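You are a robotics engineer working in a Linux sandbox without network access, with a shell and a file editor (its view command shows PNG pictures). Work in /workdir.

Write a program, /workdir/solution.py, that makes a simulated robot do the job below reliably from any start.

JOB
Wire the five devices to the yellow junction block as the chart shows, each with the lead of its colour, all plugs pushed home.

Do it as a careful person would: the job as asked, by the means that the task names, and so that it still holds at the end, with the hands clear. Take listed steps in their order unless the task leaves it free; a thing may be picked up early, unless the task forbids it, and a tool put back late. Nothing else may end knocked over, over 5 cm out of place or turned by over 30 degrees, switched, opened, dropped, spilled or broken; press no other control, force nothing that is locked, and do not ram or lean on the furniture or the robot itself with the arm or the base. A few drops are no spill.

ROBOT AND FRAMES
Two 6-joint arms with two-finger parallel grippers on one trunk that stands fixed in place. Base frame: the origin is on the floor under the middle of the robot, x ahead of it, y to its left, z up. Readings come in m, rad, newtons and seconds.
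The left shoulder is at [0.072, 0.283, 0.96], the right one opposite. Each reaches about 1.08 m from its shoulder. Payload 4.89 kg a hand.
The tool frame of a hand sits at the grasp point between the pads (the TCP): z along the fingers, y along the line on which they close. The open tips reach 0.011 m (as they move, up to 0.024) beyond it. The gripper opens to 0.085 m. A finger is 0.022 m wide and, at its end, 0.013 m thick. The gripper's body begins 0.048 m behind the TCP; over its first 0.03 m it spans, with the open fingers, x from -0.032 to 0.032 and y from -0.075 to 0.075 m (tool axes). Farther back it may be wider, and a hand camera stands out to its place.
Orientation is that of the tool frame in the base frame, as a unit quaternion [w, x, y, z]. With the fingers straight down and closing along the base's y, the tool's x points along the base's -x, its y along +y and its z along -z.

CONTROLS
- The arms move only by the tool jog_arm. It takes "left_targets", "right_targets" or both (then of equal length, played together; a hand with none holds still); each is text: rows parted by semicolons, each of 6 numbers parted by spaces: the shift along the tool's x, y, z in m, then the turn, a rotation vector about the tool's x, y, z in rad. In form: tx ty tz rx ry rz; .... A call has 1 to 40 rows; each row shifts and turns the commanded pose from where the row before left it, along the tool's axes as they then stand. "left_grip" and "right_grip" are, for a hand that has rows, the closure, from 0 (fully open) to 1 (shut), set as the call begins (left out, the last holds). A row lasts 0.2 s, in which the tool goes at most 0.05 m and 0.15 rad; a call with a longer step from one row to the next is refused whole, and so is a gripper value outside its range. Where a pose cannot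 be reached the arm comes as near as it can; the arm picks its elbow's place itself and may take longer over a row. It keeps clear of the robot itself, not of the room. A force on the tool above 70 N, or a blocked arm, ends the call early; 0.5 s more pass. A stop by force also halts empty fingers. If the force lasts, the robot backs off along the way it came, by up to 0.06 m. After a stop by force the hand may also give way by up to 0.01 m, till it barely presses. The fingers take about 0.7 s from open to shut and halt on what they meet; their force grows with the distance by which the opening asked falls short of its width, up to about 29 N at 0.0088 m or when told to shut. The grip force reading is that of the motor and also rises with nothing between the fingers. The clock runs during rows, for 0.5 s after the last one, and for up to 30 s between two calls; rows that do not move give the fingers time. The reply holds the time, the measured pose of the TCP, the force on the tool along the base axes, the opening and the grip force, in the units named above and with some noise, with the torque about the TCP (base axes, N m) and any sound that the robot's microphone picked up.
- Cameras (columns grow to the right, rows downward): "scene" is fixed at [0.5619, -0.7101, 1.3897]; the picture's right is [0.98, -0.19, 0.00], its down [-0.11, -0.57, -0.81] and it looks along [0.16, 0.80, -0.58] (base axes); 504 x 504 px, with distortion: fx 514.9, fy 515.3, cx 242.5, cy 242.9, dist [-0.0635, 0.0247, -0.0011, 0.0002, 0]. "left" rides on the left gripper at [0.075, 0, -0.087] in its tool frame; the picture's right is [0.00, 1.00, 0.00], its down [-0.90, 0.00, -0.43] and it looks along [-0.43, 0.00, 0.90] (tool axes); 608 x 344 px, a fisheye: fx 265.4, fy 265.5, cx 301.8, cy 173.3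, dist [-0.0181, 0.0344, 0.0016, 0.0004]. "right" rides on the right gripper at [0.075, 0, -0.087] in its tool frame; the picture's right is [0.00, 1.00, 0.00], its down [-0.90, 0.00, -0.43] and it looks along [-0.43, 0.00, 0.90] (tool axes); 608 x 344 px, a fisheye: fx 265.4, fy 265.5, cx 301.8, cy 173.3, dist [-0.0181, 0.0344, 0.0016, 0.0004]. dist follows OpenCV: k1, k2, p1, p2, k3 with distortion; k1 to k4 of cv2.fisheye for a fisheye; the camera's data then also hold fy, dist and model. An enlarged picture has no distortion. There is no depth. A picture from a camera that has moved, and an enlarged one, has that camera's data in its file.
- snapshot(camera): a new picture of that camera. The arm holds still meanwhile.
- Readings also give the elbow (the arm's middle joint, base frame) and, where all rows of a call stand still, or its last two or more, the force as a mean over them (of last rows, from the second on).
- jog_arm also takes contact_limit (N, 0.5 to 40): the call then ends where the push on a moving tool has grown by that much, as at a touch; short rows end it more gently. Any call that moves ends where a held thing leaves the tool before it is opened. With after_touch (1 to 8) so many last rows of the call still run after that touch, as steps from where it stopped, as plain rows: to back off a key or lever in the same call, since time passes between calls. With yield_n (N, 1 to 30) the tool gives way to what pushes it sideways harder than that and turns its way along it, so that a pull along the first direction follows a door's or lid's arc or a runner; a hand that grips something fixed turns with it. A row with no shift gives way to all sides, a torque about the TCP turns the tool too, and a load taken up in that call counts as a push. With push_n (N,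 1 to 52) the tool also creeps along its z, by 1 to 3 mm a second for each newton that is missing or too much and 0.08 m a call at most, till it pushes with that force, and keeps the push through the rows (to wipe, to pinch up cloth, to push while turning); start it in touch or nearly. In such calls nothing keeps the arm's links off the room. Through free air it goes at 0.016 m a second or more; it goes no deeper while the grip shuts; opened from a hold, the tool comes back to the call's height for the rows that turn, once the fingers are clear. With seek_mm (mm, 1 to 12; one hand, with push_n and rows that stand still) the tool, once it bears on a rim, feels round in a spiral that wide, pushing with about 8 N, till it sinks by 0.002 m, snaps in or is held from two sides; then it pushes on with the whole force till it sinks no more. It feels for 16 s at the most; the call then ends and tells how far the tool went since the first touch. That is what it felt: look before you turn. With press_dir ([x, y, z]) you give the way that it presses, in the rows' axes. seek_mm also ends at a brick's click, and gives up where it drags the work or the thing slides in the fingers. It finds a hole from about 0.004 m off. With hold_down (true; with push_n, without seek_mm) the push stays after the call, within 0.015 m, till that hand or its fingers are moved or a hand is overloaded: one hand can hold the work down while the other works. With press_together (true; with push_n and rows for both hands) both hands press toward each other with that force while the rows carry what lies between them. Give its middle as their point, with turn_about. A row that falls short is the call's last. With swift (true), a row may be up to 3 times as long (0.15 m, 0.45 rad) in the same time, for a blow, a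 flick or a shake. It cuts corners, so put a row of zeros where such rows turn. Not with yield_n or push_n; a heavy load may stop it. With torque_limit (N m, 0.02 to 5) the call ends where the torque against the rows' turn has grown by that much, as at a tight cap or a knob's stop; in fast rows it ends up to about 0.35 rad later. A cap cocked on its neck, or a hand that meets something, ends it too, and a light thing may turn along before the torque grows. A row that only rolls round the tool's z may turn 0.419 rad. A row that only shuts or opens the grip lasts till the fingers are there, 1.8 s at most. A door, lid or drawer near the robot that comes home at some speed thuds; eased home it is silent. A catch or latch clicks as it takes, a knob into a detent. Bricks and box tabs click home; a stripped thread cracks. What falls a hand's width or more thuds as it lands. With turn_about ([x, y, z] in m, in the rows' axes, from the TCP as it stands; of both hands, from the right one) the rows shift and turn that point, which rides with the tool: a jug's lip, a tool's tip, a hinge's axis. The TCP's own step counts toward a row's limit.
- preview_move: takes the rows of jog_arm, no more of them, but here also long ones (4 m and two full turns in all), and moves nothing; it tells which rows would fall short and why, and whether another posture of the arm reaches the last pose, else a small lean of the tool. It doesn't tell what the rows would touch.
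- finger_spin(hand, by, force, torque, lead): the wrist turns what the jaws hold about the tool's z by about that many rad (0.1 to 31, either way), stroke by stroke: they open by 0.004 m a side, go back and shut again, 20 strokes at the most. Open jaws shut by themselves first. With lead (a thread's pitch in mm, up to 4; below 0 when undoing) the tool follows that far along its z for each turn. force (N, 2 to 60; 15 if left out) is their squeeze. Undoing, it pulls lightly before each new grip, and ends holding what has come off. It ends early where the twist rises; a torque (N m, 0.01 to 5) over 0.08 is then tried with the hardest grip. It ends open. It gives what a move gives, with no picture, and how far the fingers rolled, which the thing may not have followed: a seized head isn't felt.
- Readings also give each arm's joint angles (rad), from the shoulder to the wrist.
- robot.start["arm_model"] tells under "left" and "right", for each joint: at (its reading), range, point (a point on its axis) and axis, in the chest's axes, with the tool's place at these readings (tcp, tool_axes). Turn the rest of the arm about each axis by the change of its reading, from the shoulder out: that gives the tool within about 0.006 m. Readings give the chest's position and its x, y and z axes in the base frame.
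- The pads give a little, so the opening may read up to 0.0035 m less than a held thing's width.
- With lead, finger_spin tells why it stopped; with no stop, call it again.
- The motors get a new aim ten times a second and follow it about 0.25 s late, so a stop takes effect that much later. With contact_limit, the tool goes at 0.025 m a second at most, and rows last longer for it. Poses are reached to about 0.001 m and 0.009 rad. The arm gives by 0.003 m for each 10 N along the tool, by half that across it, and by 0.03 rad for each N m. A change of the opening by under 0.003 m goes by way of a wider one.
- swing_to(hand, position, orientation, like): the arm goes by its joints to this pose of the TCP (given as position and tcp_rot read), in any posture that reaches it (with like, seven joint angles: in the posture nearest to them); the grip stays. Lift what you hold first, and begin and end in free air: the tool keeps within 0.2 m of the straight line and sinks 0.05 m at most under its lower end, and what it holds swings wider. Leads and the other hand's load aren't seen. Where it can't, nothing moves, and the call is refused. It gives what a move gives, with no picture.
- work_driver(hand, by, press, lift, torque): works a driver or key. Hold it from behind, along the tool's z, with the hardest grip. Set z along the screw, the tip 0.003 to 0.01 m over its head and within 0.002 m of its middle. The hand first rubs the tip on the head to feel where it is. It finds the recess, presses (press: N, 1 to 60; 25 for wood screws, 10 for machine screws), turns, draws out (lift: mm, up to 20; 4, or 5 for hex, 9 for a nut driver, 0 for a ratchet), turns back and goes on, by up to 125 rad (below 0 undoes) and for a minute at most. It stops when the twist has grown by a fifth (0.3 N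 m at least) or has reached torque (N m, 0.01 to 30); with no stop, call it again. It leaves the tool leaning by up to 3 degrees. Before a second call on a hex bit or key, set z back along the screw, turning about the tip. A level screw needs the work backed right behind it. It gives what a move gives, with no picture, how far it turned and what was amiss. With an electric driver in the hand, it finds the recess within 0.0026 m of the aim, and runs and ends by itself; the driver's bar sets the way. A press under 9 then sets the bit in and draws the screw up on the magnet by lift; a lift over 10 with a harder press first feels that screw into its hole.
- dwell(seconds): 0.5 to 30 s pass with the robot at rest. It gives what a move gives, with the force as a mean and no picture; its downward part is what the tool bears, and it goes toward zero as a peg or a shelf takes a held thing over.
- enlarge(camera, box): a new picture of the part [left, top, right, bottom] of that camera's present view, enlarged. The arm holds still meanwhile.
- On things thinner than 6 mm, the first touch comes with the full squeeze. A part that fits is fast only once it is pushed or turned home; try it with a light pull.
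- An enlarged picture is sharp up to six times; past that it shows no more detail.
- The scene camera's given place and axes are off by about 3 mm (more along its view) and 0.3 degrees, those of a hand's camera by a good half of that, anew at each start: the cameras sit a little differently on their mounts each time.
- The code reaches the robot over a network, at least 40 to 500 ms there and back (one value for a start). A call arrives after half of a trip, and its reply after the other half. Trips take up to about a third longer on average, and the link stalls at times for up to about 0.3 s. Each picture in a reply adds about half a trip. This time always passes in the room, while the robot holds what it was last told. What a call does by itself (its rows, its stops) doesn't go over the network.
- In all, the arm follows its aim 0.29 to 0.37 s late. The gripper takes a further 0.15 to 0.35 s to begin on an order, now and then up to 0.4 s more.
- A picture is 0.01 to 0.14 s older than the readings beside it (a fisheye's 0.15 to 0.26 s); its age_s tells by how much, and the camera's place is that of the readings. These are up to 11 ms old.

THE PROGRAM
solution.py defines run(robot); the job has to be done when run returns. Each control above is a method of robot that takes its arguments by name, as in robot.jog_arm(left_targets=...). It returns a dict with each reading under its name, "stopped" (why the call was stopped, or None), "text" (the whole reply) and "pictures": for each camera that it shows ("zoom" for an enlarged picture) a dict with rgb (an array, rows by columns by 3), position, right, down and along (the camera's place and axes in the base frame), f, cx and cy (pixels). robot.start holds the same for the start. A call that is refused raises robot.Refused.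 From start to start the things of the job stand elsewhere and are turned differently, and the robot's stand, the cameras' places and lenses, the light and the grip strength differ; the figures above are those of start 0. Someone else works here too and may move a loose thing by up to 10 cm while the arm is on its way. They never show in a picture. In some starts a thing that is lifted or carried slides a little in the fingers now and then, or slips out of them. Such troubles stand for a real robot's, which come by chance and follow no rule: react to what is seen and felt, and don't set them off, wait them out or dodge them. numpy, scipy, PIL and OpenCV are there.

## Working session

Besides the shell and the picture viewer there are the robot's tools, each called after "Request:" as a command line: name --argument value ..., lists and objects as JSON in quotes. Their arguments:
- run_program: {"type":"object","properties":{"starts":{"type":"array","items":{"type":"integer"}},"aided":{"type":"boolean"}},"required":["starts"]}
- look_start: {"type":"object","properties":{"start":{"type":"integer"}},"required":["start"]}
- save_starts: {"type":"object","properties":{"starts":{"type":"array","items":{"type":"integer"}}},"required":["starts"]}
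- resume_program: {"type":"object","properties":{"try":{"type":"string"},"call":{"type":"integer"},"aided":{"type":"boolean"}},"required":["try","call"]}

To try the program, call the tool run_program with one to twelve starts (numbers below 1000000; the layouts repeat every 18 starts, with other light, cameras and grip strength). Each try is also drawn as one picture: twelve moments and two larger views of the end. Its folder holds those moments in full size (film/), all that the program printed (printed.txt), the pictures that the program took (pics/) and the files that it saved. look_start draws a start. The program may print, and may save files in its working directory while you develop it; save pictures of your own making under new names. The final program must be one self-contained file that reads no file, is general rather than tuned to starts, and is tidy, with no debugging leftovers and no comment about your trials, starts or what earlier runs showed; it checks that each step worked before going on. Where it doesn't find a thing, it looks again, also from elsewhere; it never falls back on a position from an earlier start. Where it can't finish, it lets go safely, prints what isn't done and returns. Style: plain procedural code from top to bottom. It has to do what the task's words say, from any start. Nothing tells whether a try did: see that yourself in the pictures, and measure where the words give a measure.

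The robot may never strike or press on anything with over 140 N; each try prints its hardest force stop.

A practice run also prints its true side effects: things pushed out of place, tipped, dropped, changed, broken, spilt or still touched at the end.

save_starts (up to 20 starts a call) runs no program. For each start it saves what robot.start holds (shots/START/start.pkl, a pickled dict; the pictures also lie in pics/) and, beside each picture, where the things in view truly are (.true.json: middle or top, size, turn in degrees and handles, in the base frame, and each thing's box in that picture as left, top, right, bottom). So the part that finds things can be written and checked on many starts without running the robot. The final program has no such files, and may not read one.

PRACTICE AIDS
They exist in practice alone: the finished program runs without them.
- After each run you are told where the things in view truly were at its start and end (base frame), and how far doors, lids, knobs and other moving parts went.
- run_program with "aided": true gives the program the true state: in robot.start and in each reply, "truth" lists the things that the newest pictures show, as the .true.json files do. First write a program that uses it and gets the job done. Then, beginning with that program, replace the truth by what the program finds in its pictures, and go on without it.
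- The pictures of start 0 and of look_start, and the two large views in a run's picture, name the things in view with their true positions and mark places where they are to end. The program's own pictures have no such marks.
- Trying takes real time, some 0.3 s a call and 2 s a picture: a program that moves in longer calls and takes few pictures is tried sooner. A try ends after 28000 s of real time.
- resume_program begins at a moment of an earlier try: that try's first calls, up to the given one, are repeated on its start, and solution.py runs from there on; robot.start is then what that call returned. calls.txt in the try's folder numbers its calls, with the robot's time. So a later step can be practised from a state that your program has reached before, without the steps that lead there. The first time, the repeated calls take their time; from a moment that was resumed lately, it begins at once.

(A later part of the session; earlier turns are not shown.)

```bash
cd /workdir; head -4 runs/010_start0/log.txt | cut -c1-700; python3 -c "
import pickle; print(pickle.load(open('runs/010_start0/arm.pkl','rb'))['left'])"
```

```text
{'stopped': None, 'text': 'every row is in reach', 'every row is in reach': '', 'pictures': {}}
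{'stopped': None, 'text': 'left hand would fall short: row 6, 7, 8 (row 6: the arm would meet the other arm; short by 0.059 m and 0.017 rad; no clear posture reaches the last pose from here)', 'left hand would fall short': 'row 6, 7, 8 (row 6: the arm would meet the other arm; short by 0.059 m and 0.017 rad; no clear posture reaches the last pose from here)', 'pictures': {}}
{'stopped': None, 'text': 'left hand would fall short: row 7 (row 7: joint 3 at its end (1 is at the shoulder); short by 0.006 m and 0.0 rad; no clear posture reaches the last pose from here; it does with the tool turned by [-0.506, 0.0, -0.122] rad about the base axes)', 'left hand would fall short': 'row 7 (row 7: joint 3 at its end (1 is at the shoulder); short by 0.006 m and 0.0 rad; no clear posture reaches the last pose from here; it does with the tool turned by [-0.506, 0.0, -0.122] rad about the base axes)', 'pictures': {}}
{'stopped': None, 'text': 'every row is in reach', 'every row is in reach': '', 'pictures': {}}
{'at': [-0.08936, 0.22829, 0.0, 1.68477, 1.91323, 1.57045, -0.08901], 'range': [[-2.96706, 2.96706], [-1.65806, 1.95477], [0.0, 0.0], [0.03491, 2.86234], [-1.15192, 4.76475], [-2.96706, 2.96706], [-3.05433, 3.05433]], 'point': [[0.06, 0.42, 0.0], [0.0723, 0.2825, 0.0], [0.0723, 0.2825, 0.0], [0.1564, 0.4216, 0.414], [0.5242, 0.4545, 0.2824], [0.5355, 0.328, 0.2824], [0.6351, 0.3369, 0.1824]], 'axis': [[0.0, 0.0, -1.0], [-0.0892, 0.996, 0.0], [0.0, 0.0, 0.0], [-0.0892, 0.996, 0.0], [0.0892, -0.996, 0.0], [0.996, 0.0892, 0.0001], [-0.0002, 0.0003, 1.0]], 'slides': [False, False, False, False, False, False, False], 'tcp': [0.6352, 0.3369, 0.0404], 'tool_axes': [[-1.0, -0.0003, -0.0002], [-0.0003, 1.0, -0.0003], [0.0002, -0.0003, -1.0]]}
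```

```bash
cd /workdir; ls; ls dev; cat dev/base.py; cat dev/sock.py
```

```text
dev
pics
runs
shots
solution.py
start0
base.py
m1.py
m2.py
m3.py
probe1.py
probe2.py
probe3.py
probe4.py
probe5.py
probe6.py
probe7.py
probe8.py
sheet.py
short.sh
sock.py
t_sock.py
t_top.py
import numpy as np, cv2, pickle, os, time
from scipy.spatial.transform import Rotation as Rot

def quat_R(q):
    return Rot.from_quat([q[1], q[2], q[3], q[0]]).as_matrix()

def tool_R(yaw=0.0, tilt=0.0):
    return Rot.from_euler('z', yaw).as_matrix() @ Rot.from_euler('y', -tilt).as_matrix() @ np.diag([-1.0, 1.0, -1.0])

def pose(r, hand):
    return np.array(r[hand + '_position']), quat_R(r[hand + '_tcp_rot'])

def rows_between(p0, R0, p1, R1, step=0.04, turn=0.12, least=1):
    rv = Rot.from_matrix(R0.T @ R1).as_rotvec()
    n = int(max(least, np.ceil(np.linalg.norm(p1 - p0) / step), np.ceil(np.linalg.norm(rv) / turn)))
    out = []
    for i in range(n):
        R = R0 @ Rot.from_rotvec(rv * i / n).as_matrix()
        out.append(np.r_[R.T @ (p1 - p0) / n, rv / n])
    return out

def text(rows):
    return '; '.join(' '.join('%.6f' % v for v in r) for r in rows)

def cam_axes(pic):
    return np.array([pic['right'], pic['down'], pic['along']], float)

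def project(pic, pts):
    q = (np.asarray(pts, float) - pic['position']) @ cam_axes(pic).T
    x, y, z = q[..., 0], q[..., 1], q[..., 2]
    k = pic.get('dist')
    if pic.get('model') == 'fisheye':
        r = np.hypot(x, y) + 1e-12
        t = np.arctan2(r, z)
        s = t * (1 + k[0] * t**2 + k[1] * t**4 + k[2] * t**6 + k[3] * t**8) / r
        u, v = x * s, y * s
    else:
        z = np.maximum(z, 1e-6)
        u, v = x / z, y / z
        if k is not None:
            r2 = u * u + v * v
            s = 1 + k[0] * r2 + k[1] * r2**2 + k[4] * r2**3
            u, v = u * s + 2 * k[2] * u * v + k[3] * (r2 + 2 * u * u), v * s + k[2] * (r2 + 2 * v * v) + 2 * k[3] * u * v
    return np.stack([pic['cx'] + pic['f'] * u, pic['cy'] + pic.get('fy', pic['f']) * v], -1)

def rays(pic, px):
    px = np.asarray(px, float).reshape(-1, 1, 2)
    K = np.array([[pic['f'], 0, pic['cx']], [0, pic.get('fy', pic['f']), pic['cy']], [0, 0, 1.0]])
    if pic.get('model') == 'fisheye':
        n = cv2.fisheye.undistortPoints(px, K, np.asarray(pic['dist'], float))
    else:
        n = cv2.undistortPoints(px, K, np.asarray(pic.get('dist', np.zeros(5)), float))
    d = np.c_[n.reshape(-1, 2), np.ones(len(px))] @ cam_axes(pic)
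    return d / np.linalg.norm(d, axis=1, keepdims=True)

def triangulate(obs):
    A = np.zeros((3, 3)); b = np.zeros(3)
    for o, d in obs:
        M = np.eye(3) - np.outer(d, d); A += M; b += M @ o
    p = np.linalg.solve(A, b)
    return p, [np.linalg.norm(np.cross(p - o, d)) for o, d in obs]

def plane_view(pic, origin, ex, ey, w, h, res):
    j, i = np.meshgrid(np.arange(w) - (w - 1) / 2, np.arange(h) - (h - 1) / 2)
    pts = np.asarray(origin) + res * (j[..., None] * np.asarray(ex) + i[..., None] * np.asarray(ey))
    m = project(pic, pts).astype(np.float32)
    return cv2.remap(pic['rgb'], m[..., 0], m[..., 1], cv2.INTER_CUBIC)

np.set_printoptions(precision=4, suppress=True, linewidth=200)
def LOG(*a):
    with open('log.txt', 'a') as f: print(*a, file=f)
class Dev:
    def __init__(s, robot):
        s.robot = robot; s.r = robot.start; s.log = []; s.T0 = time.time()
        s.cmd = {h: pose(s.r, h) for h in ('left', 'right')}
    def show(s, hand, tag='', name=None):
        r = s.r; p, R = pose(r, hand)
        LOG(tag, 't=%.1f' % r['time'], 'pos', p, 'err', np.round((p - s.cmd[hand][0]) * 1000, 1), 'rerr', np.round(Rot.from_matrix(R @ s.cmd[hand][1].T).as_rotvec() * 1000),
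              'F', r.get(hand + '_mean force', r[hand + '_force']), 'M', r[hand + '_moment'], 'w', r[hand + '_width'], r[hand + '_finger_force'], r['stopped'] or '',
              [l for l in r['text'].split('\n') if not l.startswith(('left', 'right', 'chest', 'time'))] or '')
    def go(s, hand, p, R, grip=None, still=2, step=0.04, tag='', **kw):
        if grip is not None: kw[hand + '_grip'] = grip
        s.r = s.robot.jog_arm(**{hand + '_targets': text(rows_between(*s.cmd[hand], np.array(p), R, step) + [np.zeros(6)] * still)}, **kw)
        s.cmd[hand] = (np.array(p), R)
        s.show(hand, tag); s.log.append(s.r); return s.r
    def by(s, hand, d, **kw):
        return s.go(hand, s.cmd[hand][0] + np.array(d), s.cmd[hand][1], **kw)
    def snap(s, cam):
        x = s.robot.snapshot(camera=cam); s.log.append(x); return x
    def zoom(s, cam, box):
        x = s.robot.enlarge(camera=cam, box=box); s.log.append(x); return x
    def save(s):
        pickle.dump(s.log, open('log.pkl', 'wb'))
def truth(x, name):
    return [(t['centre'], t['yaw'], t['tilt']) for t in x.get('truth', []) if t['name'] == name]
from scipy.optimize import least_squares
from scipy import ndimage
UP = np.array([0.0, 0.0, 1.0])
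PORT_PITCH = 0.04

def heading(yaw):
    return np.array([np.cos(yaw), np.sin(yaw), 0.0])

def leftward(yaw):
    return np.array([-np.sin(yaw), np.cos(yaw), 0.0])

def socket_response(img, res):
    grey = cv2.GaussianBlur(img.astype(np.float32).mean(2), (0, 0), 0.0008 / res)
    def at(radius, angle):
        M = np.float32([[1, 0, radius / res * np.cos(angle)], [0, 1, radius / res * np.sin(angle)]])
        return cv2.warpAffine(grey, M, grey.shape[::-1], flags=cv2.INTER_LINEAR | cv2.WARP_INVERSE_MAP, borderMode=cv2.BORDER_REPLICATE)
    ring = np.sort([at(0.0065, a) for a in np.arange(12) * np.pi / 6], axis=0)
    core = cv2.GaussianBlur(grey, (0, 0), 0.0012 / res)
    return (ring[:3].mean(0) - core) / (ring[6] + 30)

def socket_marks(pic, origin, yaw, width, height, res, least=0.08):
    w, h = int(width / res), int(height / res)
    score = socket_response(plane_view(pic, origin, -leftward(yaw), -UP, w, h, res), res)
    marks = []
    for i, j in zip(*np.nonzero((score == ndimage.maximum_filter(score, int(0.01 / res))) & (score > least))):
        k = int(0.003 / res)
        top, left = max(i - k, 0), max(j - k, 0)
        di, dj = ndimage.center_of_mass(np.maximum(score[top:i + k + 1, left:j + k + 1] - 0.5 * score[i, j], 0))
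        marks.append((origin - res * (left + dj - (w - 1) / 2) * leftward(yaw) - res * (top + di - (h - 1) / 2) * UP, score[i, j]))
    return marks

def find_row(pic, block):
    eye = pic['position']
    marks = socket_marks(pic, block - [0.03, 0, 0], 0.0, 0.7, 0.08, 0.0005)
    if len(marks) < 10:
        return None
    d = np.array([(m - eye) / (eye[2] - m[2]) for m, _ in marks])
    best = None
    for a in d:
        for b in d:
            if a[1] <= b[1]: continue
            drop = 4 * PORT_PITCH / np.linalg.norm(a - b)
            mid = eye + drop * (a + b) / 2
            yaw = np.arctan2(b[0] - a[0], a[1] - b[1])
            if np.linalg.norm(mid - block) > 0.07 or abs(yaw) > 0.5: continue
            q = eye + drop * d - mid
            s, off = q @ leftward(yaw), np.abs(q @ heading(yaw))
            miss = [np.hypot(s - k * PORT_PITCH, off).min() for k in (-1, 0, 1)]
            online = np.nonzero(off < 0.003 + 0.02 * np.abs(s))[0]
            if max(miss) < 0.003 and (best is None or len(online) - 100 * max(miss) > best[0]):
                best = (len(online) - 100 * max(miss), mid, yaw)
    if best is None: return None
    _, mid, yaw = best
    marks = sorted(socket_marks(pic, mid, yaw, 0.7, 0.02, 0.0004), key=lambda m: -m[1])
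    print(np.round([m[1] for m in marks], 2))
    marks = np.array(sorted((m for m, _ in marks[:10]), key=lambda m: -m[1]))
    return mid, yaw, marks
```

```bash
cd /workdir; cat dev/probe6.py; echo ------; cat dev/probe7.py; echo -----; cat dev/probe5.py; cat dev/sheet.py
```

```text
def both(D, L, Rr, **kw):
    a = rows_between(*D.cmd['left'], np.array(L[0]), L[1]); b = rows_between(*D.cmd['right'], np.array(Rr[0]), Rr[1])
    n = max(len(a), len(b))
    a = rows_between(*D.cmd['left'], np.array(L[0]), L[1], least=n); b = rows_between(*D.cmd['right'], np.array(Rr[0]), Rr[1], least=n)
    D.r = D.robot.jog_arm(left_targets=text(a + [np.zeros(6)] * 2), right_targets=text(b + [np.zeros(6)] * 2), **kw)
    D.cmd = {'left': (np.array(L[0]), L[1]), 'right': (np.array(Rr[0]), Rr[1])}
    D.log.append(D.r)
PARK = {'left': ([0.55, 0.45, 1.02], tool_R(0, 0.3)), 'right': ([0.55, -0.5, 1.02], tool_R(0, 0.3))}
SOCK = {'red': (0.285, 0.08), 'green': (0.215, 0.0), 'white': (0.145, -0.04), 'yellow': (0.04, -0.215), 'blue': (-0.08, -0.145)}
TILT = 0.25
def run(robot):
    D = Dev(robot)
    both(D, ([0.62, 0.2, 1.02], tool_R(0, 0.6)), ([0.62, -0.2, 1.02], tool_R(0, 0.6)))
    obs = []
    for h in ('left', 'right'):
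        pic = D.snap(h)['pictures'][h]
        hsv = cv2.cvtColor(pic['rgb'], cv2.COLOR_RGB2HSV)
        m = ((hsv[..., 0] > 20) & (hsv[..., 0] < 36) & (hsv[..., 1] > 130) & (hsv[..., 2] > 70)).astype(np.uint8)
        m = cv2.morphologyEx(m, cv2.MORPH_OPEN, np.ones((3, 3)))
        n, lab, st, cen = cv2.connectedComponentsWithStats(m)
        k = 1 + np.argmax(st[1:, 4])
        obs.append((pic['position'], rays(pic, cen[k])[0]))
    c, e = triangulate(obs)
    mid = np.array([0.84 + 0.05 * round((c[0] - 0.873) / 0.05), -0.035 + 0.05 * round((c[1] + 0.035) / 0.05), 0.785])
    print(mid)
    def overview(h):
        tgt = (mid + [-0.15, 0.1 if h == 'left' else -0.05, 0.17], tool_R(0, 0.0))
        both(D, *((tgt, PARK['right']) if h == 'left' else (PARK['left'], tgt)))
        return D.snap(h)
    for colour in ['blue', 'white', 'red', 'green', 'yellow']:
        h = 'right' if colour in ('blue', 'yellow') else 'left'
        todo = list(SOCK[colour])
        while todo:
            x = overview(h)
            plugs = sorted([t for t in truth(x, colour + ' plug') if t[0][0] < mid[0] - 0.02 or t[0][2] < 0.775], key=lambda t: -t[0][1])
            print(colour, plugs)
            if len(plugs) != len(todo): print('lost'); break
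            k = 0
            if len(todo) == 2 and todo[0] - (plugs[0][0][1] - mid[1]) < (plugs[1][0][1] - mid[1]) - todo[1]: k = 1
            s = todo.pop(k); c, yaw, tilt = plugs[k]
            yaw = np.radians(yaw + 90); c = np.array(c); c[2] = max(c[2], 0.7467)
            R = tool_R(yaw, TILT)
            off = -R[:, 2] * 0.0205 - heading(yaw) * 0.003
            D.go(h, c + off + [0, 0, 0.06], R, grip=0.65, tag='above')
            D.snap(h)
            D.go(h, c + off, R, tag='at', step=0.02)
            D.by(h, [0, 0, 0], grip=1.0, still=3, tag='shut')
            held = pose(D.r, h)[1].T @ (c - pose(D.r, h)[0])
            D.zoom(h, [250, 160, 354, 264])
            D.by(h, [0, 0, 0.07], tag='lift', step=0.02)
            R = tool_R(0, TILT)
            tgt = mid + [-0.026 - 0.012, s, 0] - R @ held
            D.go(h, tgt + [-0.02, 0, 0.03], R, step=0.02, tag='over')
            D.go(h, tgt, R, step=0.02, tag='front')
            x = D.zoom(h, [250, 160, 354, 264])
            print('   true', truth(x, colour + ' plug'), 'want', mid + [-0.038, s, 0])
            D.r = robot.jog_arm(**{h + '_targets': text([np.zeros(6)] * 3)}, push_n=15, seek_mm=4, press_dir=list(R.T @ [1, 0, 0]), turn_about=list(held + R.T @ [0.026, 0, 0]))
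            D.show(h, 'seek'); D.cmd[h] = pose(D.r, h)
            D.zoom(h, [250, 160, 354, 264])
            D.by(h, [0, 0, 0], grip=0.68, still=3, tag='open')
            D.by(h, [-0.015, 0, 0.06], tag='up')
            D.snap('scene')
    overview('left')
    both(D, PARK['left'], PARK['right'])
    D.save()
------
def both(D, L, Rr, **kw):
    a = rows_between(*D.cmd['left'], np.array(L[0]), L[1]); b = rows_between(*D.cmd['right'], np.array(Rr[0]), Rr[1])
    n = max(len(a), len(b))
    a = rows_between(*D.cmd['left'], np.array(L[0]), L[1], least=n); b = rows_between(*D.cmd['right'], np.array(Rr[0]), Rr[1], least=n)
    D.r = D.robot.jog_arm(left_targets=text(a + [np.zeros(6)] * 2), right_targets=text(b + [np.zeros(6)] * 2), **kw)
    D.cmd = {'left': (np.array(L[0]), L[1]), 'right': (np.array(Rr[0]), Rr[1])}
    D.log.append(D.r)
PARK = {'left': ([0.55, 0.45, 1.02], tool_R(0, 0.3)), 'right': ([0.55, -0.5, 1.02], tool_R(0, 0.3))}
SOCK = {'red': (0.285, 0.08), 'green': (0.215, 0.0), 'white': (0.145, -0.04), 'yellow': (0.04, -0.215), 'blue': (-0.08, -0.145)}
TILT = 0.25
def run(robot):
    D = Dev(robot)
    both(D, ([0.62, 0.2, 1.02], tool_R(0, 0.6)), ([0.62, -0.2, 1.02], tool_R(0, 0.6)))
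    obs = []
    for h in ('left', 'right'):
        pic = D.snap(h)['pictures'][h]
        hsv = cv2.cvtColor(pic['rgb'], cv2.COLOR_RGB2HSV)
        m = ((hsv[..., 0] > 20) & (hsv[..., 0] < 36) & (hsv[..., 1] > 130) & (hsv[..., 2] > 70)).astype(np.uint8)
        m = cv2.morphologyEx(m, cv2.MORPH_OPEN, np.ones((3, 3)))
        n, lab, st, cen = cv2.connectedComponentsWithStats(m)
        k = 1 + np.argmax(st[1:, 4])
        obs.append((pic['position'], rays(pic, cen[k])[0]))
    c, e = triangulate(obs)
    mid = np.array([0.84 + 0.05 * round((c[0] - 0.873) / 0.05), -0.035 + 0.05 * round((c[1] + 0.035) / 0.05), 0.785])
    print(mid)
    def overview(h):
        tgt = (mid + [-0.15, 0.1 if h == 'left' else -0.05, 0.17], tool_R(0, 0.0))
        both(D, *((tgt, PARK['right']) if h == 'left' else (PARK['left'], tgt)))
        return D.snap(h)
    for colour in ['green', 'yellow']:
        h = 'right' if colour in ('blue', 'yellow') else 'left'
        todo = list(SOCK[colour])
        while todo:
            x = overview(h)
            plugs = sorted([t for t in truth(x, colour + ' plug') if t[0][0] < mid[0] - 0.02 or t[0][2] < 0.775], key=lambda t: -t[0][1])
            LOG(colour, plugs)
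            if len(plugs) != len(todo): print('lost'); break
            k = 0
            if len(todo) == 2 and todo[0] - (plugs[0][0][1] - mid[1]) < (plugs[1][0][1] - mid[1]) - todo[1]: k = 1
            if len(todo) == 2: k = 1 if colour == 'green' else 0
            s = todo.pop(0 if colour == 'green' else -1); c, yaw, tilt = plugs[k]
            yaw = np.radians(yaw + 90); c = np.array(c); c[2] = max(c[2], 0.7467)
            R = tool_R(yaw, TILT)
            off = -R[:, 2] * 0.0205 - heading(yaw) * 0.003
            D.go(h, c + off + [0, 0, 0.06], R, grip=0.65, tag='above')
            D.snap(h)
            D.go(h, c + off, R, tag='at', step=0.02)
            D.by(h, [0, 0, 0], grip=1.0, still=3, tag='shut')
            held = pose(D.r, h)[1].T @ (c - pose(D.r, h)[0])
            D.zoom(h, [250, 160, 354, 264])
            D.by(h, [0, 0, 0.07], tag='lift', step=0.02)
            R = tool_R(0, TILT)
            tgt = mid + [-0.026 - 0.012, s, 0] - R @ held
            D.go(h, (D.cmd[h][0] + tgt + [-0.02, 0, 0.03]) / 2 + [0, 0, 0.03], R, step=0.02, tag='mid'); D.snap('scene'); D.go(h, tgt + [-0.02, 0, 0.03], R, step=0.02, tag='over')
            D.go(h, tgt, R, step=0.02, tag='front')
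            x = D.zoom(h, [250, 160, 354, 264])
            LOG("  true", truth(x, colour + ' plug'), 'want', mid + [-0.038, s, 0])
            D.r = robot.jog_arm(**{h + '_targets': text([np.zeros(6)] * 3)}, push_n=15, seek_mm=4, press_dir=list(R.T @ [1, 0, 0]), turn_about=list(held + R.T @ [0.026, 0, 0]))
            D.show(h, 'seek'); D.cmd[h] = pose(D.r, h)
            D.zoom(h, [250, 160, 354, 264])
            if colour == 'yellow' and not todo:
                D.snap('scene'); D.snap(h)
                for i in range(14):
                    D.by(h, [-0.0006, 0, 0], tag='pull')
                    if 'pop' in D.r['text']: break
                D.r = robot.jog_arm(**{h + '_targets': text([np.zeros(6)] * 3)}, push_n=15, seek_mm=4, press_dir=list(R.T @ [1, 0, 0]), turn_about=list(held + R.T @ [0.026, 0, 0]))
                D.show(h, 'seek'); D.cmd[h] = pose(D.r, h)
            D.by(h, [0, 0, 0], grip=0.68, still=3, tag='open')
            D.by(h, [-0.015, 0, 0.06], tag='up')
            D.snap('scene')
    overview('left'); overview('right'); D.snap('scene')
    both(D, PARK['left'], PARK['right'])
    D.save()
-----
def both(D, L, Rr, **kw):
    a = rows_between(*D.cmd['left'], np.array(L[0]), L[1]); b = rows_between(*D.cmd['right'], np.array(Rr[0]), Rr[1])
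    n = max(len(a), len(b))
    a = rows_between(*D.cmd['left'], np.array(L[0]), L[1], least=n); b = rows_between(*D.cmd['right'], np.array(Rr[0]), Rr[1], least=n)
    D.r = D.robot.jog_arm(left_targets=text(a + [np.zeros(6)] * 2), right_targets=text(b + [np.zeros(6)] * 2), **kw)
    D.cmd = {'left': (np.array(L[0]), L[1]), 'right': (np.array(Rr[0]), Rr[1])}
    D.log.append(D.r)
def run(robot):
    D = Dev(robot)
    both(D, ([0.62, 0.2, 1.02], tool_R(0, 0.6)), ([0.62, -0.2, 1.02], tool_R(0, 0.6)))
    obs = []
    for h in ('left', 'right'):
        pic = D.snap(h)['pictures'][h]
        hsv = cv2.cvtColor(pic['rgb'], cv2.COLOR_RGB2HSV)
        m = ((hsv[..., 0] > 20) & (hsv[..., 0] < 36) & (hsv[..., 1] > 130) & (hsv[..., 2] > 70)).astype(np.uint8)
        m = cv2.morphologyEx(m, cv2.MORPH_OPEN, np.ones((3, 3)))
        n, lab, st, cen = cv2.connectedComponentsWithStats(m)
        k = 1 + np.argmax(st[1:, 4])
        obs.append((pic['position'], rays(pic, cen[k])[0]))
    c, e = triangulate(obs)
    print('block', c, e)
    both(D, (c + [-0.16, 0.03, 0.12], tool_R(0, 0.5)), ([0.55, -0.45, 1.02], tool_R(0, 0.3)))
    D.snap('left')
    D.zoom('left', [200, 120, 400, 230]); D.zoom('left', [60, 120, 260, 230]); D.zoom('left', [340, 120, 540, 230])
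    for y in (0.22, 0.0):
        D.go('left', c + [-0.11, y, 0.12], tool_R(0, 0.0)); D.snap('left')
    both(D, ([0.55, 0.45, 1.02], tool_R(0, 0.3)), (c + [-0.16, 0.03, 0.12], tool_R(0, 0.5)))
    D.snap('right')
    D.zoom('right', [200, 120, 400, 230]); D.zoom('right', [60, 120, 260, 230]); D.zoom('right', [340, 120, 540, 230])
    for y in (-0.22, 0.0):
        D.go('right', c + [-0.11, y, 0.12], tool_R(0, 0.0)); D.snap('right')
    D.zoom('scene', [0, 0, 504, 504])
    D.save()
import sys,glob,cv2,numpy as np,os
def sheet(files,out,cols=4,cell=450):
    ims=[]
    for f in files:
        im=cv2.imread(f); s=cell/max(im.shape[:2]); im=cv2.resize(im,None,fx=s,fy=s,interpolation=cv2.INTER_AREA)
        c=np.zeros((cell,cell,3),np.uint8); c[:im.shape[0],:im.shape[1]]=im[:cell,:cell]
        cv2.putText(c,os.path.basename(f),(3,15),0,0.5,(0,255,255),1); ims.append(c)
    while len(ims)%cols: ims.append(np.zeros_like(ims[0]))
    cv2.imwrite(out,np.vstack([np.hstack(ims[i:i+cols]) for i in range(0,len(ims),cols)]))
if __name__=='__main__':
    sheet(sys.argv[4:],sys.argv[1],int(sys.argv[2]),int(sys.argv[3]))
```

View /workdir/start0/pics/000_scene.png

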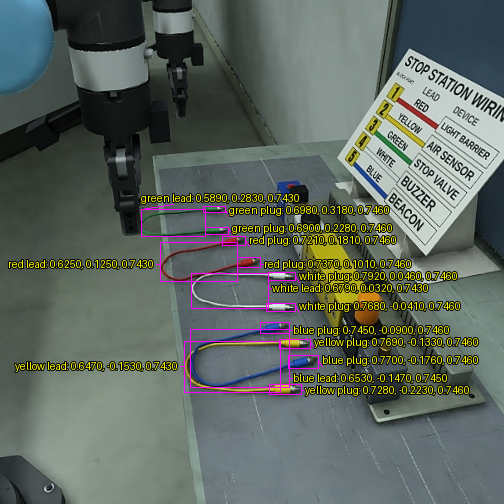

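```bash
cd /workdir; ls runs; ls runs/007_start18 runs/007_start18/pics; cat dev/t_top.py; cat shots/0/pics/*scene*.true.json 2>/dev/null | head -c 3000; ls shots/0 shots/0/pics
```

```text
002_start1
003_start0
004_start0
005_start0
006_start0
007_start18
007_start19
007_start20
007_start21
007_start22
007_start23
007_start24
007_start25
007_start27
007_start31
007_start32
007_start33
008_start0
008_start8
009_start8
010_start0
runs/007_start18:
calls.txt
film
film.png
log.pkl
pics
printed.txt
solution.py

runs/007_start18/pics:
000_left.json
000_left.png
000_right.json
000_right.png
000_scene.json
000_scene.png
002_left.json
002_left.png
003_right.json
003_right.png
006_left.json
006_left.png
007_zoom.json
007_zoom.png
008_zoom.json
008_zoom.png
009_zoom.json
009_zoom.png
011_left.json
011_left.png
014_left.json
014_left.png
017_right.json
017_right.png
018_zoom.json
018_zoom.png
019_zoom.json
019_zoom.png
020_zoom.json
020_zoom.png
023_right.json
023_right.png
025_right.json
025_right.png
026_zoom.json
026_zoom.png
exec(open('dev/base.py').read())
import glob
ims=[]
for d in sorted(glob.glob('runs/007_*')):
    log=pickle.load(open(d+'/log.pkl','rb'))
    pics=[p for l in log for p in l['pictures'].values()]
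    c=np.array(open(d+'/printed.txt').readline().split('[')[1].split(']')[0].split(),float)
    mid = np.array([0.84 + 0.05 * round((c[0] - 0.873) / 0.05), -0.035 + 0.05 * round((c[1] + 0.035) / 0.05), 0.74])
    a=plane_view(pics[6],mid+[-0.1,0.35,0],[0,-1,0],[-1,0,0],300,200,0.002)
    b=plane_view(pics[12],mid+[-0.1,-0.25,0],[0,-1,0],[-1,0,0],300,200,0.002)
    im=np.hstack([a,b])[:,:,::-1].copy()
    for s in np.arange(-0.5,0.61,0.1): cv2.line(im,(int((0.65-s)/0.002),0),(int((0.65-s)/0.002),200),(0,0,255) if abs(s)<0.01 else (0,255,255),1)
    for u in (0,-0.1,-0.2): cv2.line(im,(0,int((0.1-u)/0.002)),(600,int((0.1-u)/0.002)),(0,255,255),1)
    cv2.putText(im,d[-2:],(3,15),0,0.6,(0,0,255),2); ims.append(im)
cv2.imwrite('pics/a.png',np.vstack([np.hstack(ims[i:i+3]) for i in range(0,12,3)]))
{"time_s": 0.0, "things": [{"name": "green lead", "centre": [0.589, 0.283, 0.743], "corners": [[0.54, 0.319, 0.741], [0.532, 0.26, 0.741], [0.666, 0.23, 0.746], [0.674, 0.32, 0.746]], "top_z": 0.746, "box": [141, 209, 205, 236]}, {"name": "green plug", "centre": [0.698, 0.318, 0.746], "size": [0.014, 0.014, 0.052], "yaw": -95.0, "tilt": 90, "foot_top_z": [0.737, 0.756], "box": [203, 206, 225, 212]}, {"name": "green plug", "centre": [0.69, 0.228, 0.746], "size": [0.014, 0.014, 0.052], "yaw": -95.0, "tilt": 90, "foot_top_z": [0.737, 0.756], "box": [205, 227, 228, 234]}, {"name": "red lead", "centre": [0.625, 0.125, 0.743], "corners": [[0.697, 0.177, 0.746], [0.575, 0.153, 0.742], [0.584, 0.081, 0.742], [0.714, 0.097, 0.746]], "top_z": 0.746, "box": [160, 242, 237, 281]}, {"name": "red plug", "centre": [0.721, 0.181, 0.746], "size": [0.014, 0.014, 0.052], "yaw": -82.0, "tilt": 90, "foot_top_z": [0.737, 0.756], "box": [222, 236, 245, 245]}, {"name": "red plug", "centre": [0.737, 0.101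, 0.746], "size": [0.014, 0.014, 0.052], "yaw": -82.0, "tilt": 90, "foot_top_z": [0.737, 0.756], "box": [237, 257, 260, 267]}, {"name": "white lead", "centre": [0.679, 0.032, 0.743], "corners": [[0.637, 0.077, 0.742], [0.622, 0.016, 0.742], [0.745, -0.035, 0.746], [0.769, 0.053, 0.746]], "top_z": 0.746, "box": [191, 273, 268, 308]}, {"name": "white plug", "centre": [0.792, 0.046, 0.746], "size": [0.014, 0.014, 0.052], "yaw": -107.0, "tilt": 90, "foot_top_z": [0.737, 0.756], "box": [268, 272, 295, 280]}, {"name": "white plug", "centre": [0.768, -0.041, 0.746], "size": [0.014, 0.014, 0.052], "yaw": -105.0, "tilt": 90, "foot_top_z": [0.737, 0.756], "box": [266, 303, 295, 311]}, {"name": "blue lead", "centre": [0.653, -0.147, 0.745], "corners": [[0.721, -0.092, 0.746], [0.603, -0.114, 0.747], [0.61, -0.19, 0.747], [0.746, -0.178, 0.746]], "top_z": 0.747, "box": [190, 329, 289, 387]}, {"name": "blue plug", "centre": [0.745, -0.09, 0.746], "size": [0.014, 0.014, 0.052], "yaw": -85.0, "tilt": 90, "foot_top_z": [0.737, 0.756], "box": [260, 322, 289, 333]}, {"name": "blue plug", "centre": [0.77, -0.176, 0.746], "size": [0.014, 0.014, 0.052], "yaw": -84.0, "tilt": 90, "foot_top_z": [0.737, 0.756], "box": [288, 355, 318, 368]}, {"name": "yellow lead", "centre": [0.647, -0.153, 0.743], "corners": [[0.597, -0.116, 0.742], [0.589, -0.176, 0.742], [0.704, -0.219, 0.746], [0.746, -0.127, 0.746]], "top_z": 0.746, "box": [184, 341, 280, 392]}, {"name": "yellow plug", "centre": [0.769, -0.133, 0.746], "size": [0.014, 0.014, 0.052], "yaw": -103.0, "tilt": 90, "foot_top_z": [0.737, 0.756], "box": [279, 339, 310, 348]}, {"name": "yellow plug", "centre": [0.728, -0.223, 0.746], "size": [0.014, 0.014, 0.052], "yaw": -100.0, "tilt": 90, "foot_top_z": [0.737, 0.756], "box": [269, 384, 301, 394]}]}shots/0:
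pics
start.pkl

shots/0/pics:
000_left.json
000_left.png
000_left.true.json
000_right.json
000_right.png
000_right.true.json
000_scene.json
000_scene.png
000_scene.true.json
```

```bash
cd /workdir; python3 dev/t_top.py; python3 dev/sheet.py pics/b.png 2 608 runs/007_start19/pics/006_left.png runs/007_start19/pics/011_left.png runs/007_start19/pics/008_zoom.png runs/007_start19/pics/009_zoom.png
```

```text
(no output)
```

View /workdir/pics/a.png

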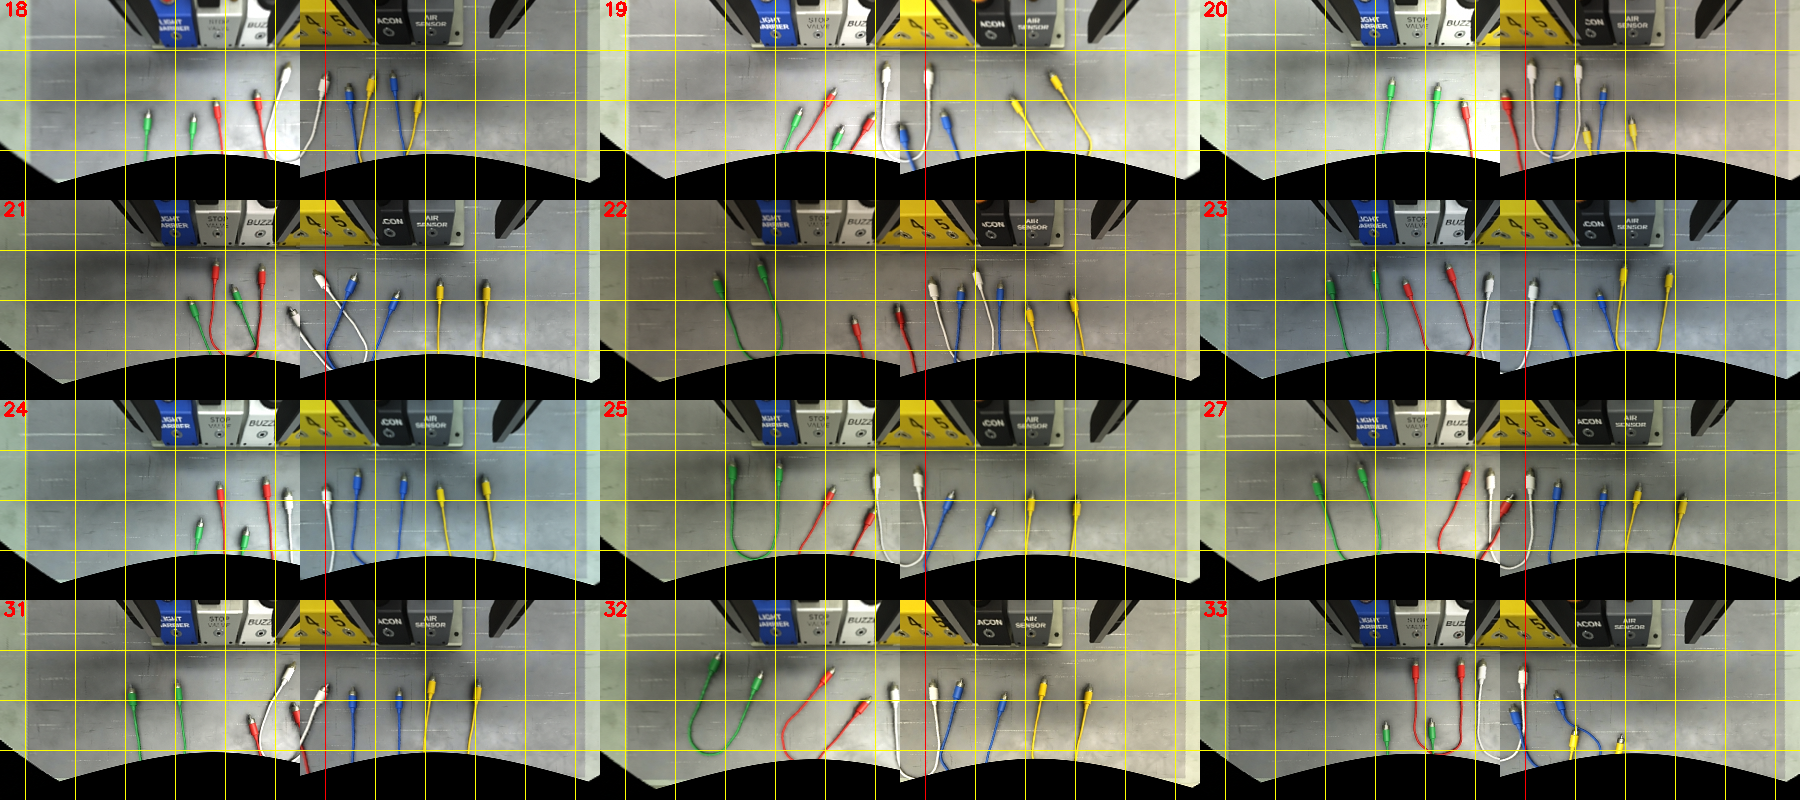

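View /workdir/pics/b.png

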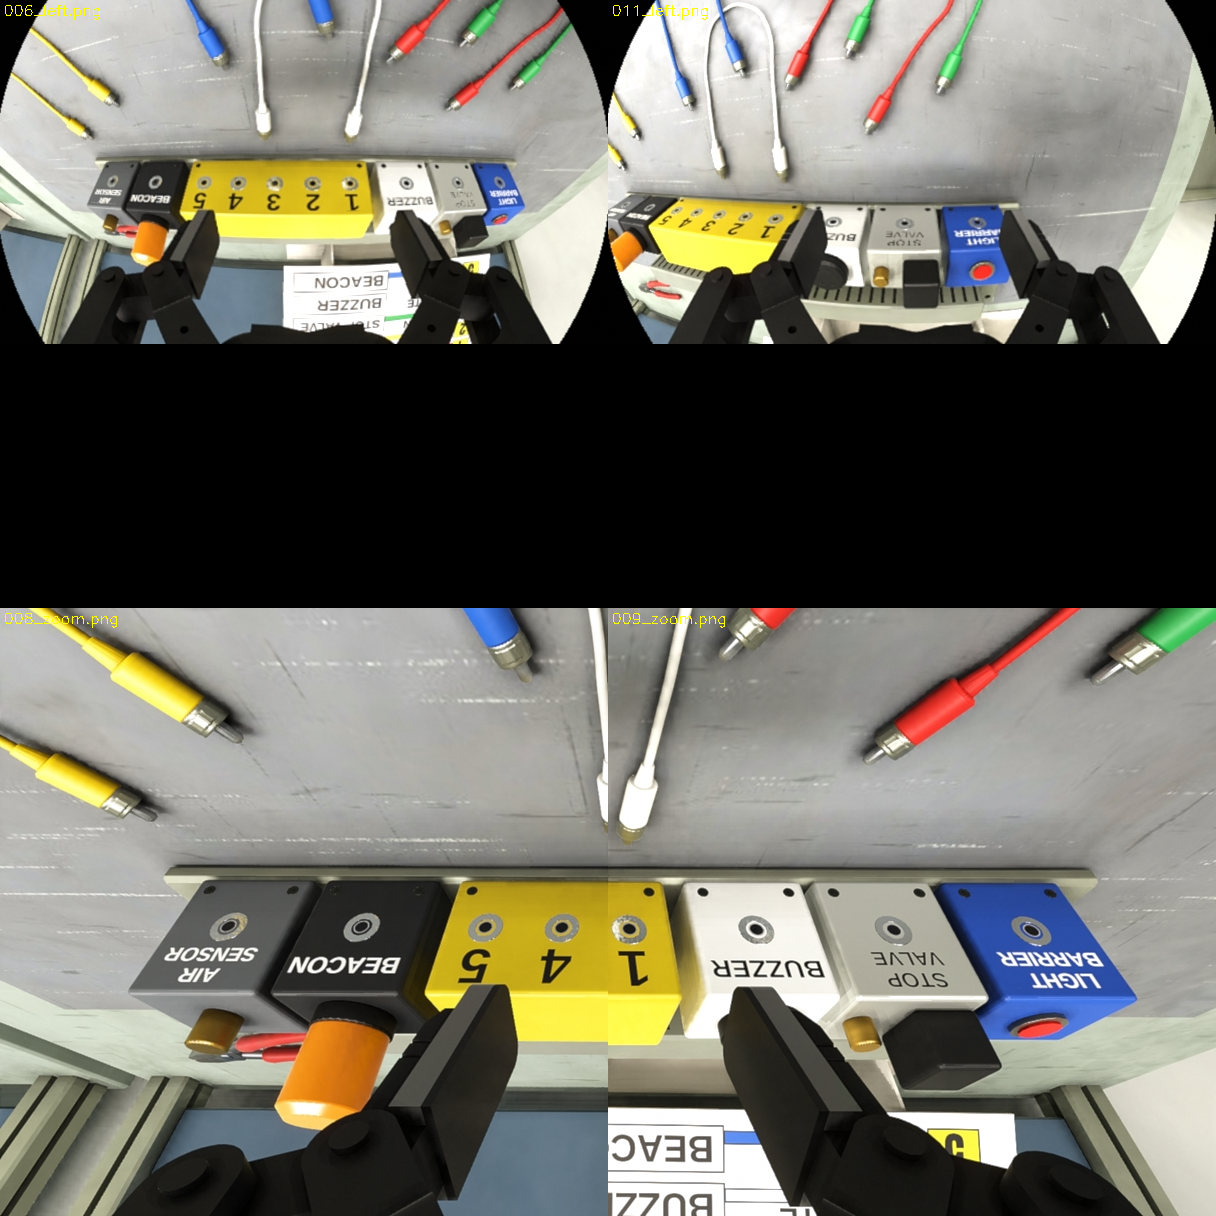

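```bash
cd /workdir; ls runs/008_start8/pics | grep png | tr '\n' ' '; python3 dev/sheet.py pics/b.png 5 360 $(ls runs/008_start8/pics/*zoom.png | head -15)
```

```text
000_left.png 000_right.png 000_scene.png 002_left.png 003_right.png 006_right.png 008_right.png 012_zoom.png 017_zoom.png 020_zoom.png 023_scene.png 025_right.png 028_right.png 031_zoom.png 037_zoom.png 040_zoom.png 043_scene.png 045_left.png 048_left.png 051_zoom.png 057_zoom.png 060_zoom.png 063_scene.png 065_left.png 068_left.png 071_zoom.png 077_zoom.png 080_zoom.png 083_scene.png 085_left.png 087_left.png 091_zoom.png 096_zoom.png 098_zoom.png 102_scene.png 104_left.png 106_left.png 110_zoom.png 115_zoom.png 117_zoom.png 121_scene.png 123_left.png 125_left.png 129_zoom.png 133_zoom.png 136_zoom.png 139_scene.png 141_left.png 143_right.png 145_right.png 149_zoom.png 153_zoom.png 156_zoom.png 159_scene.png 161_right.png 163_right.png 166_zoom.png 171_zoom.png 173_zoom.png 177_scene.png 179_left.png 
```

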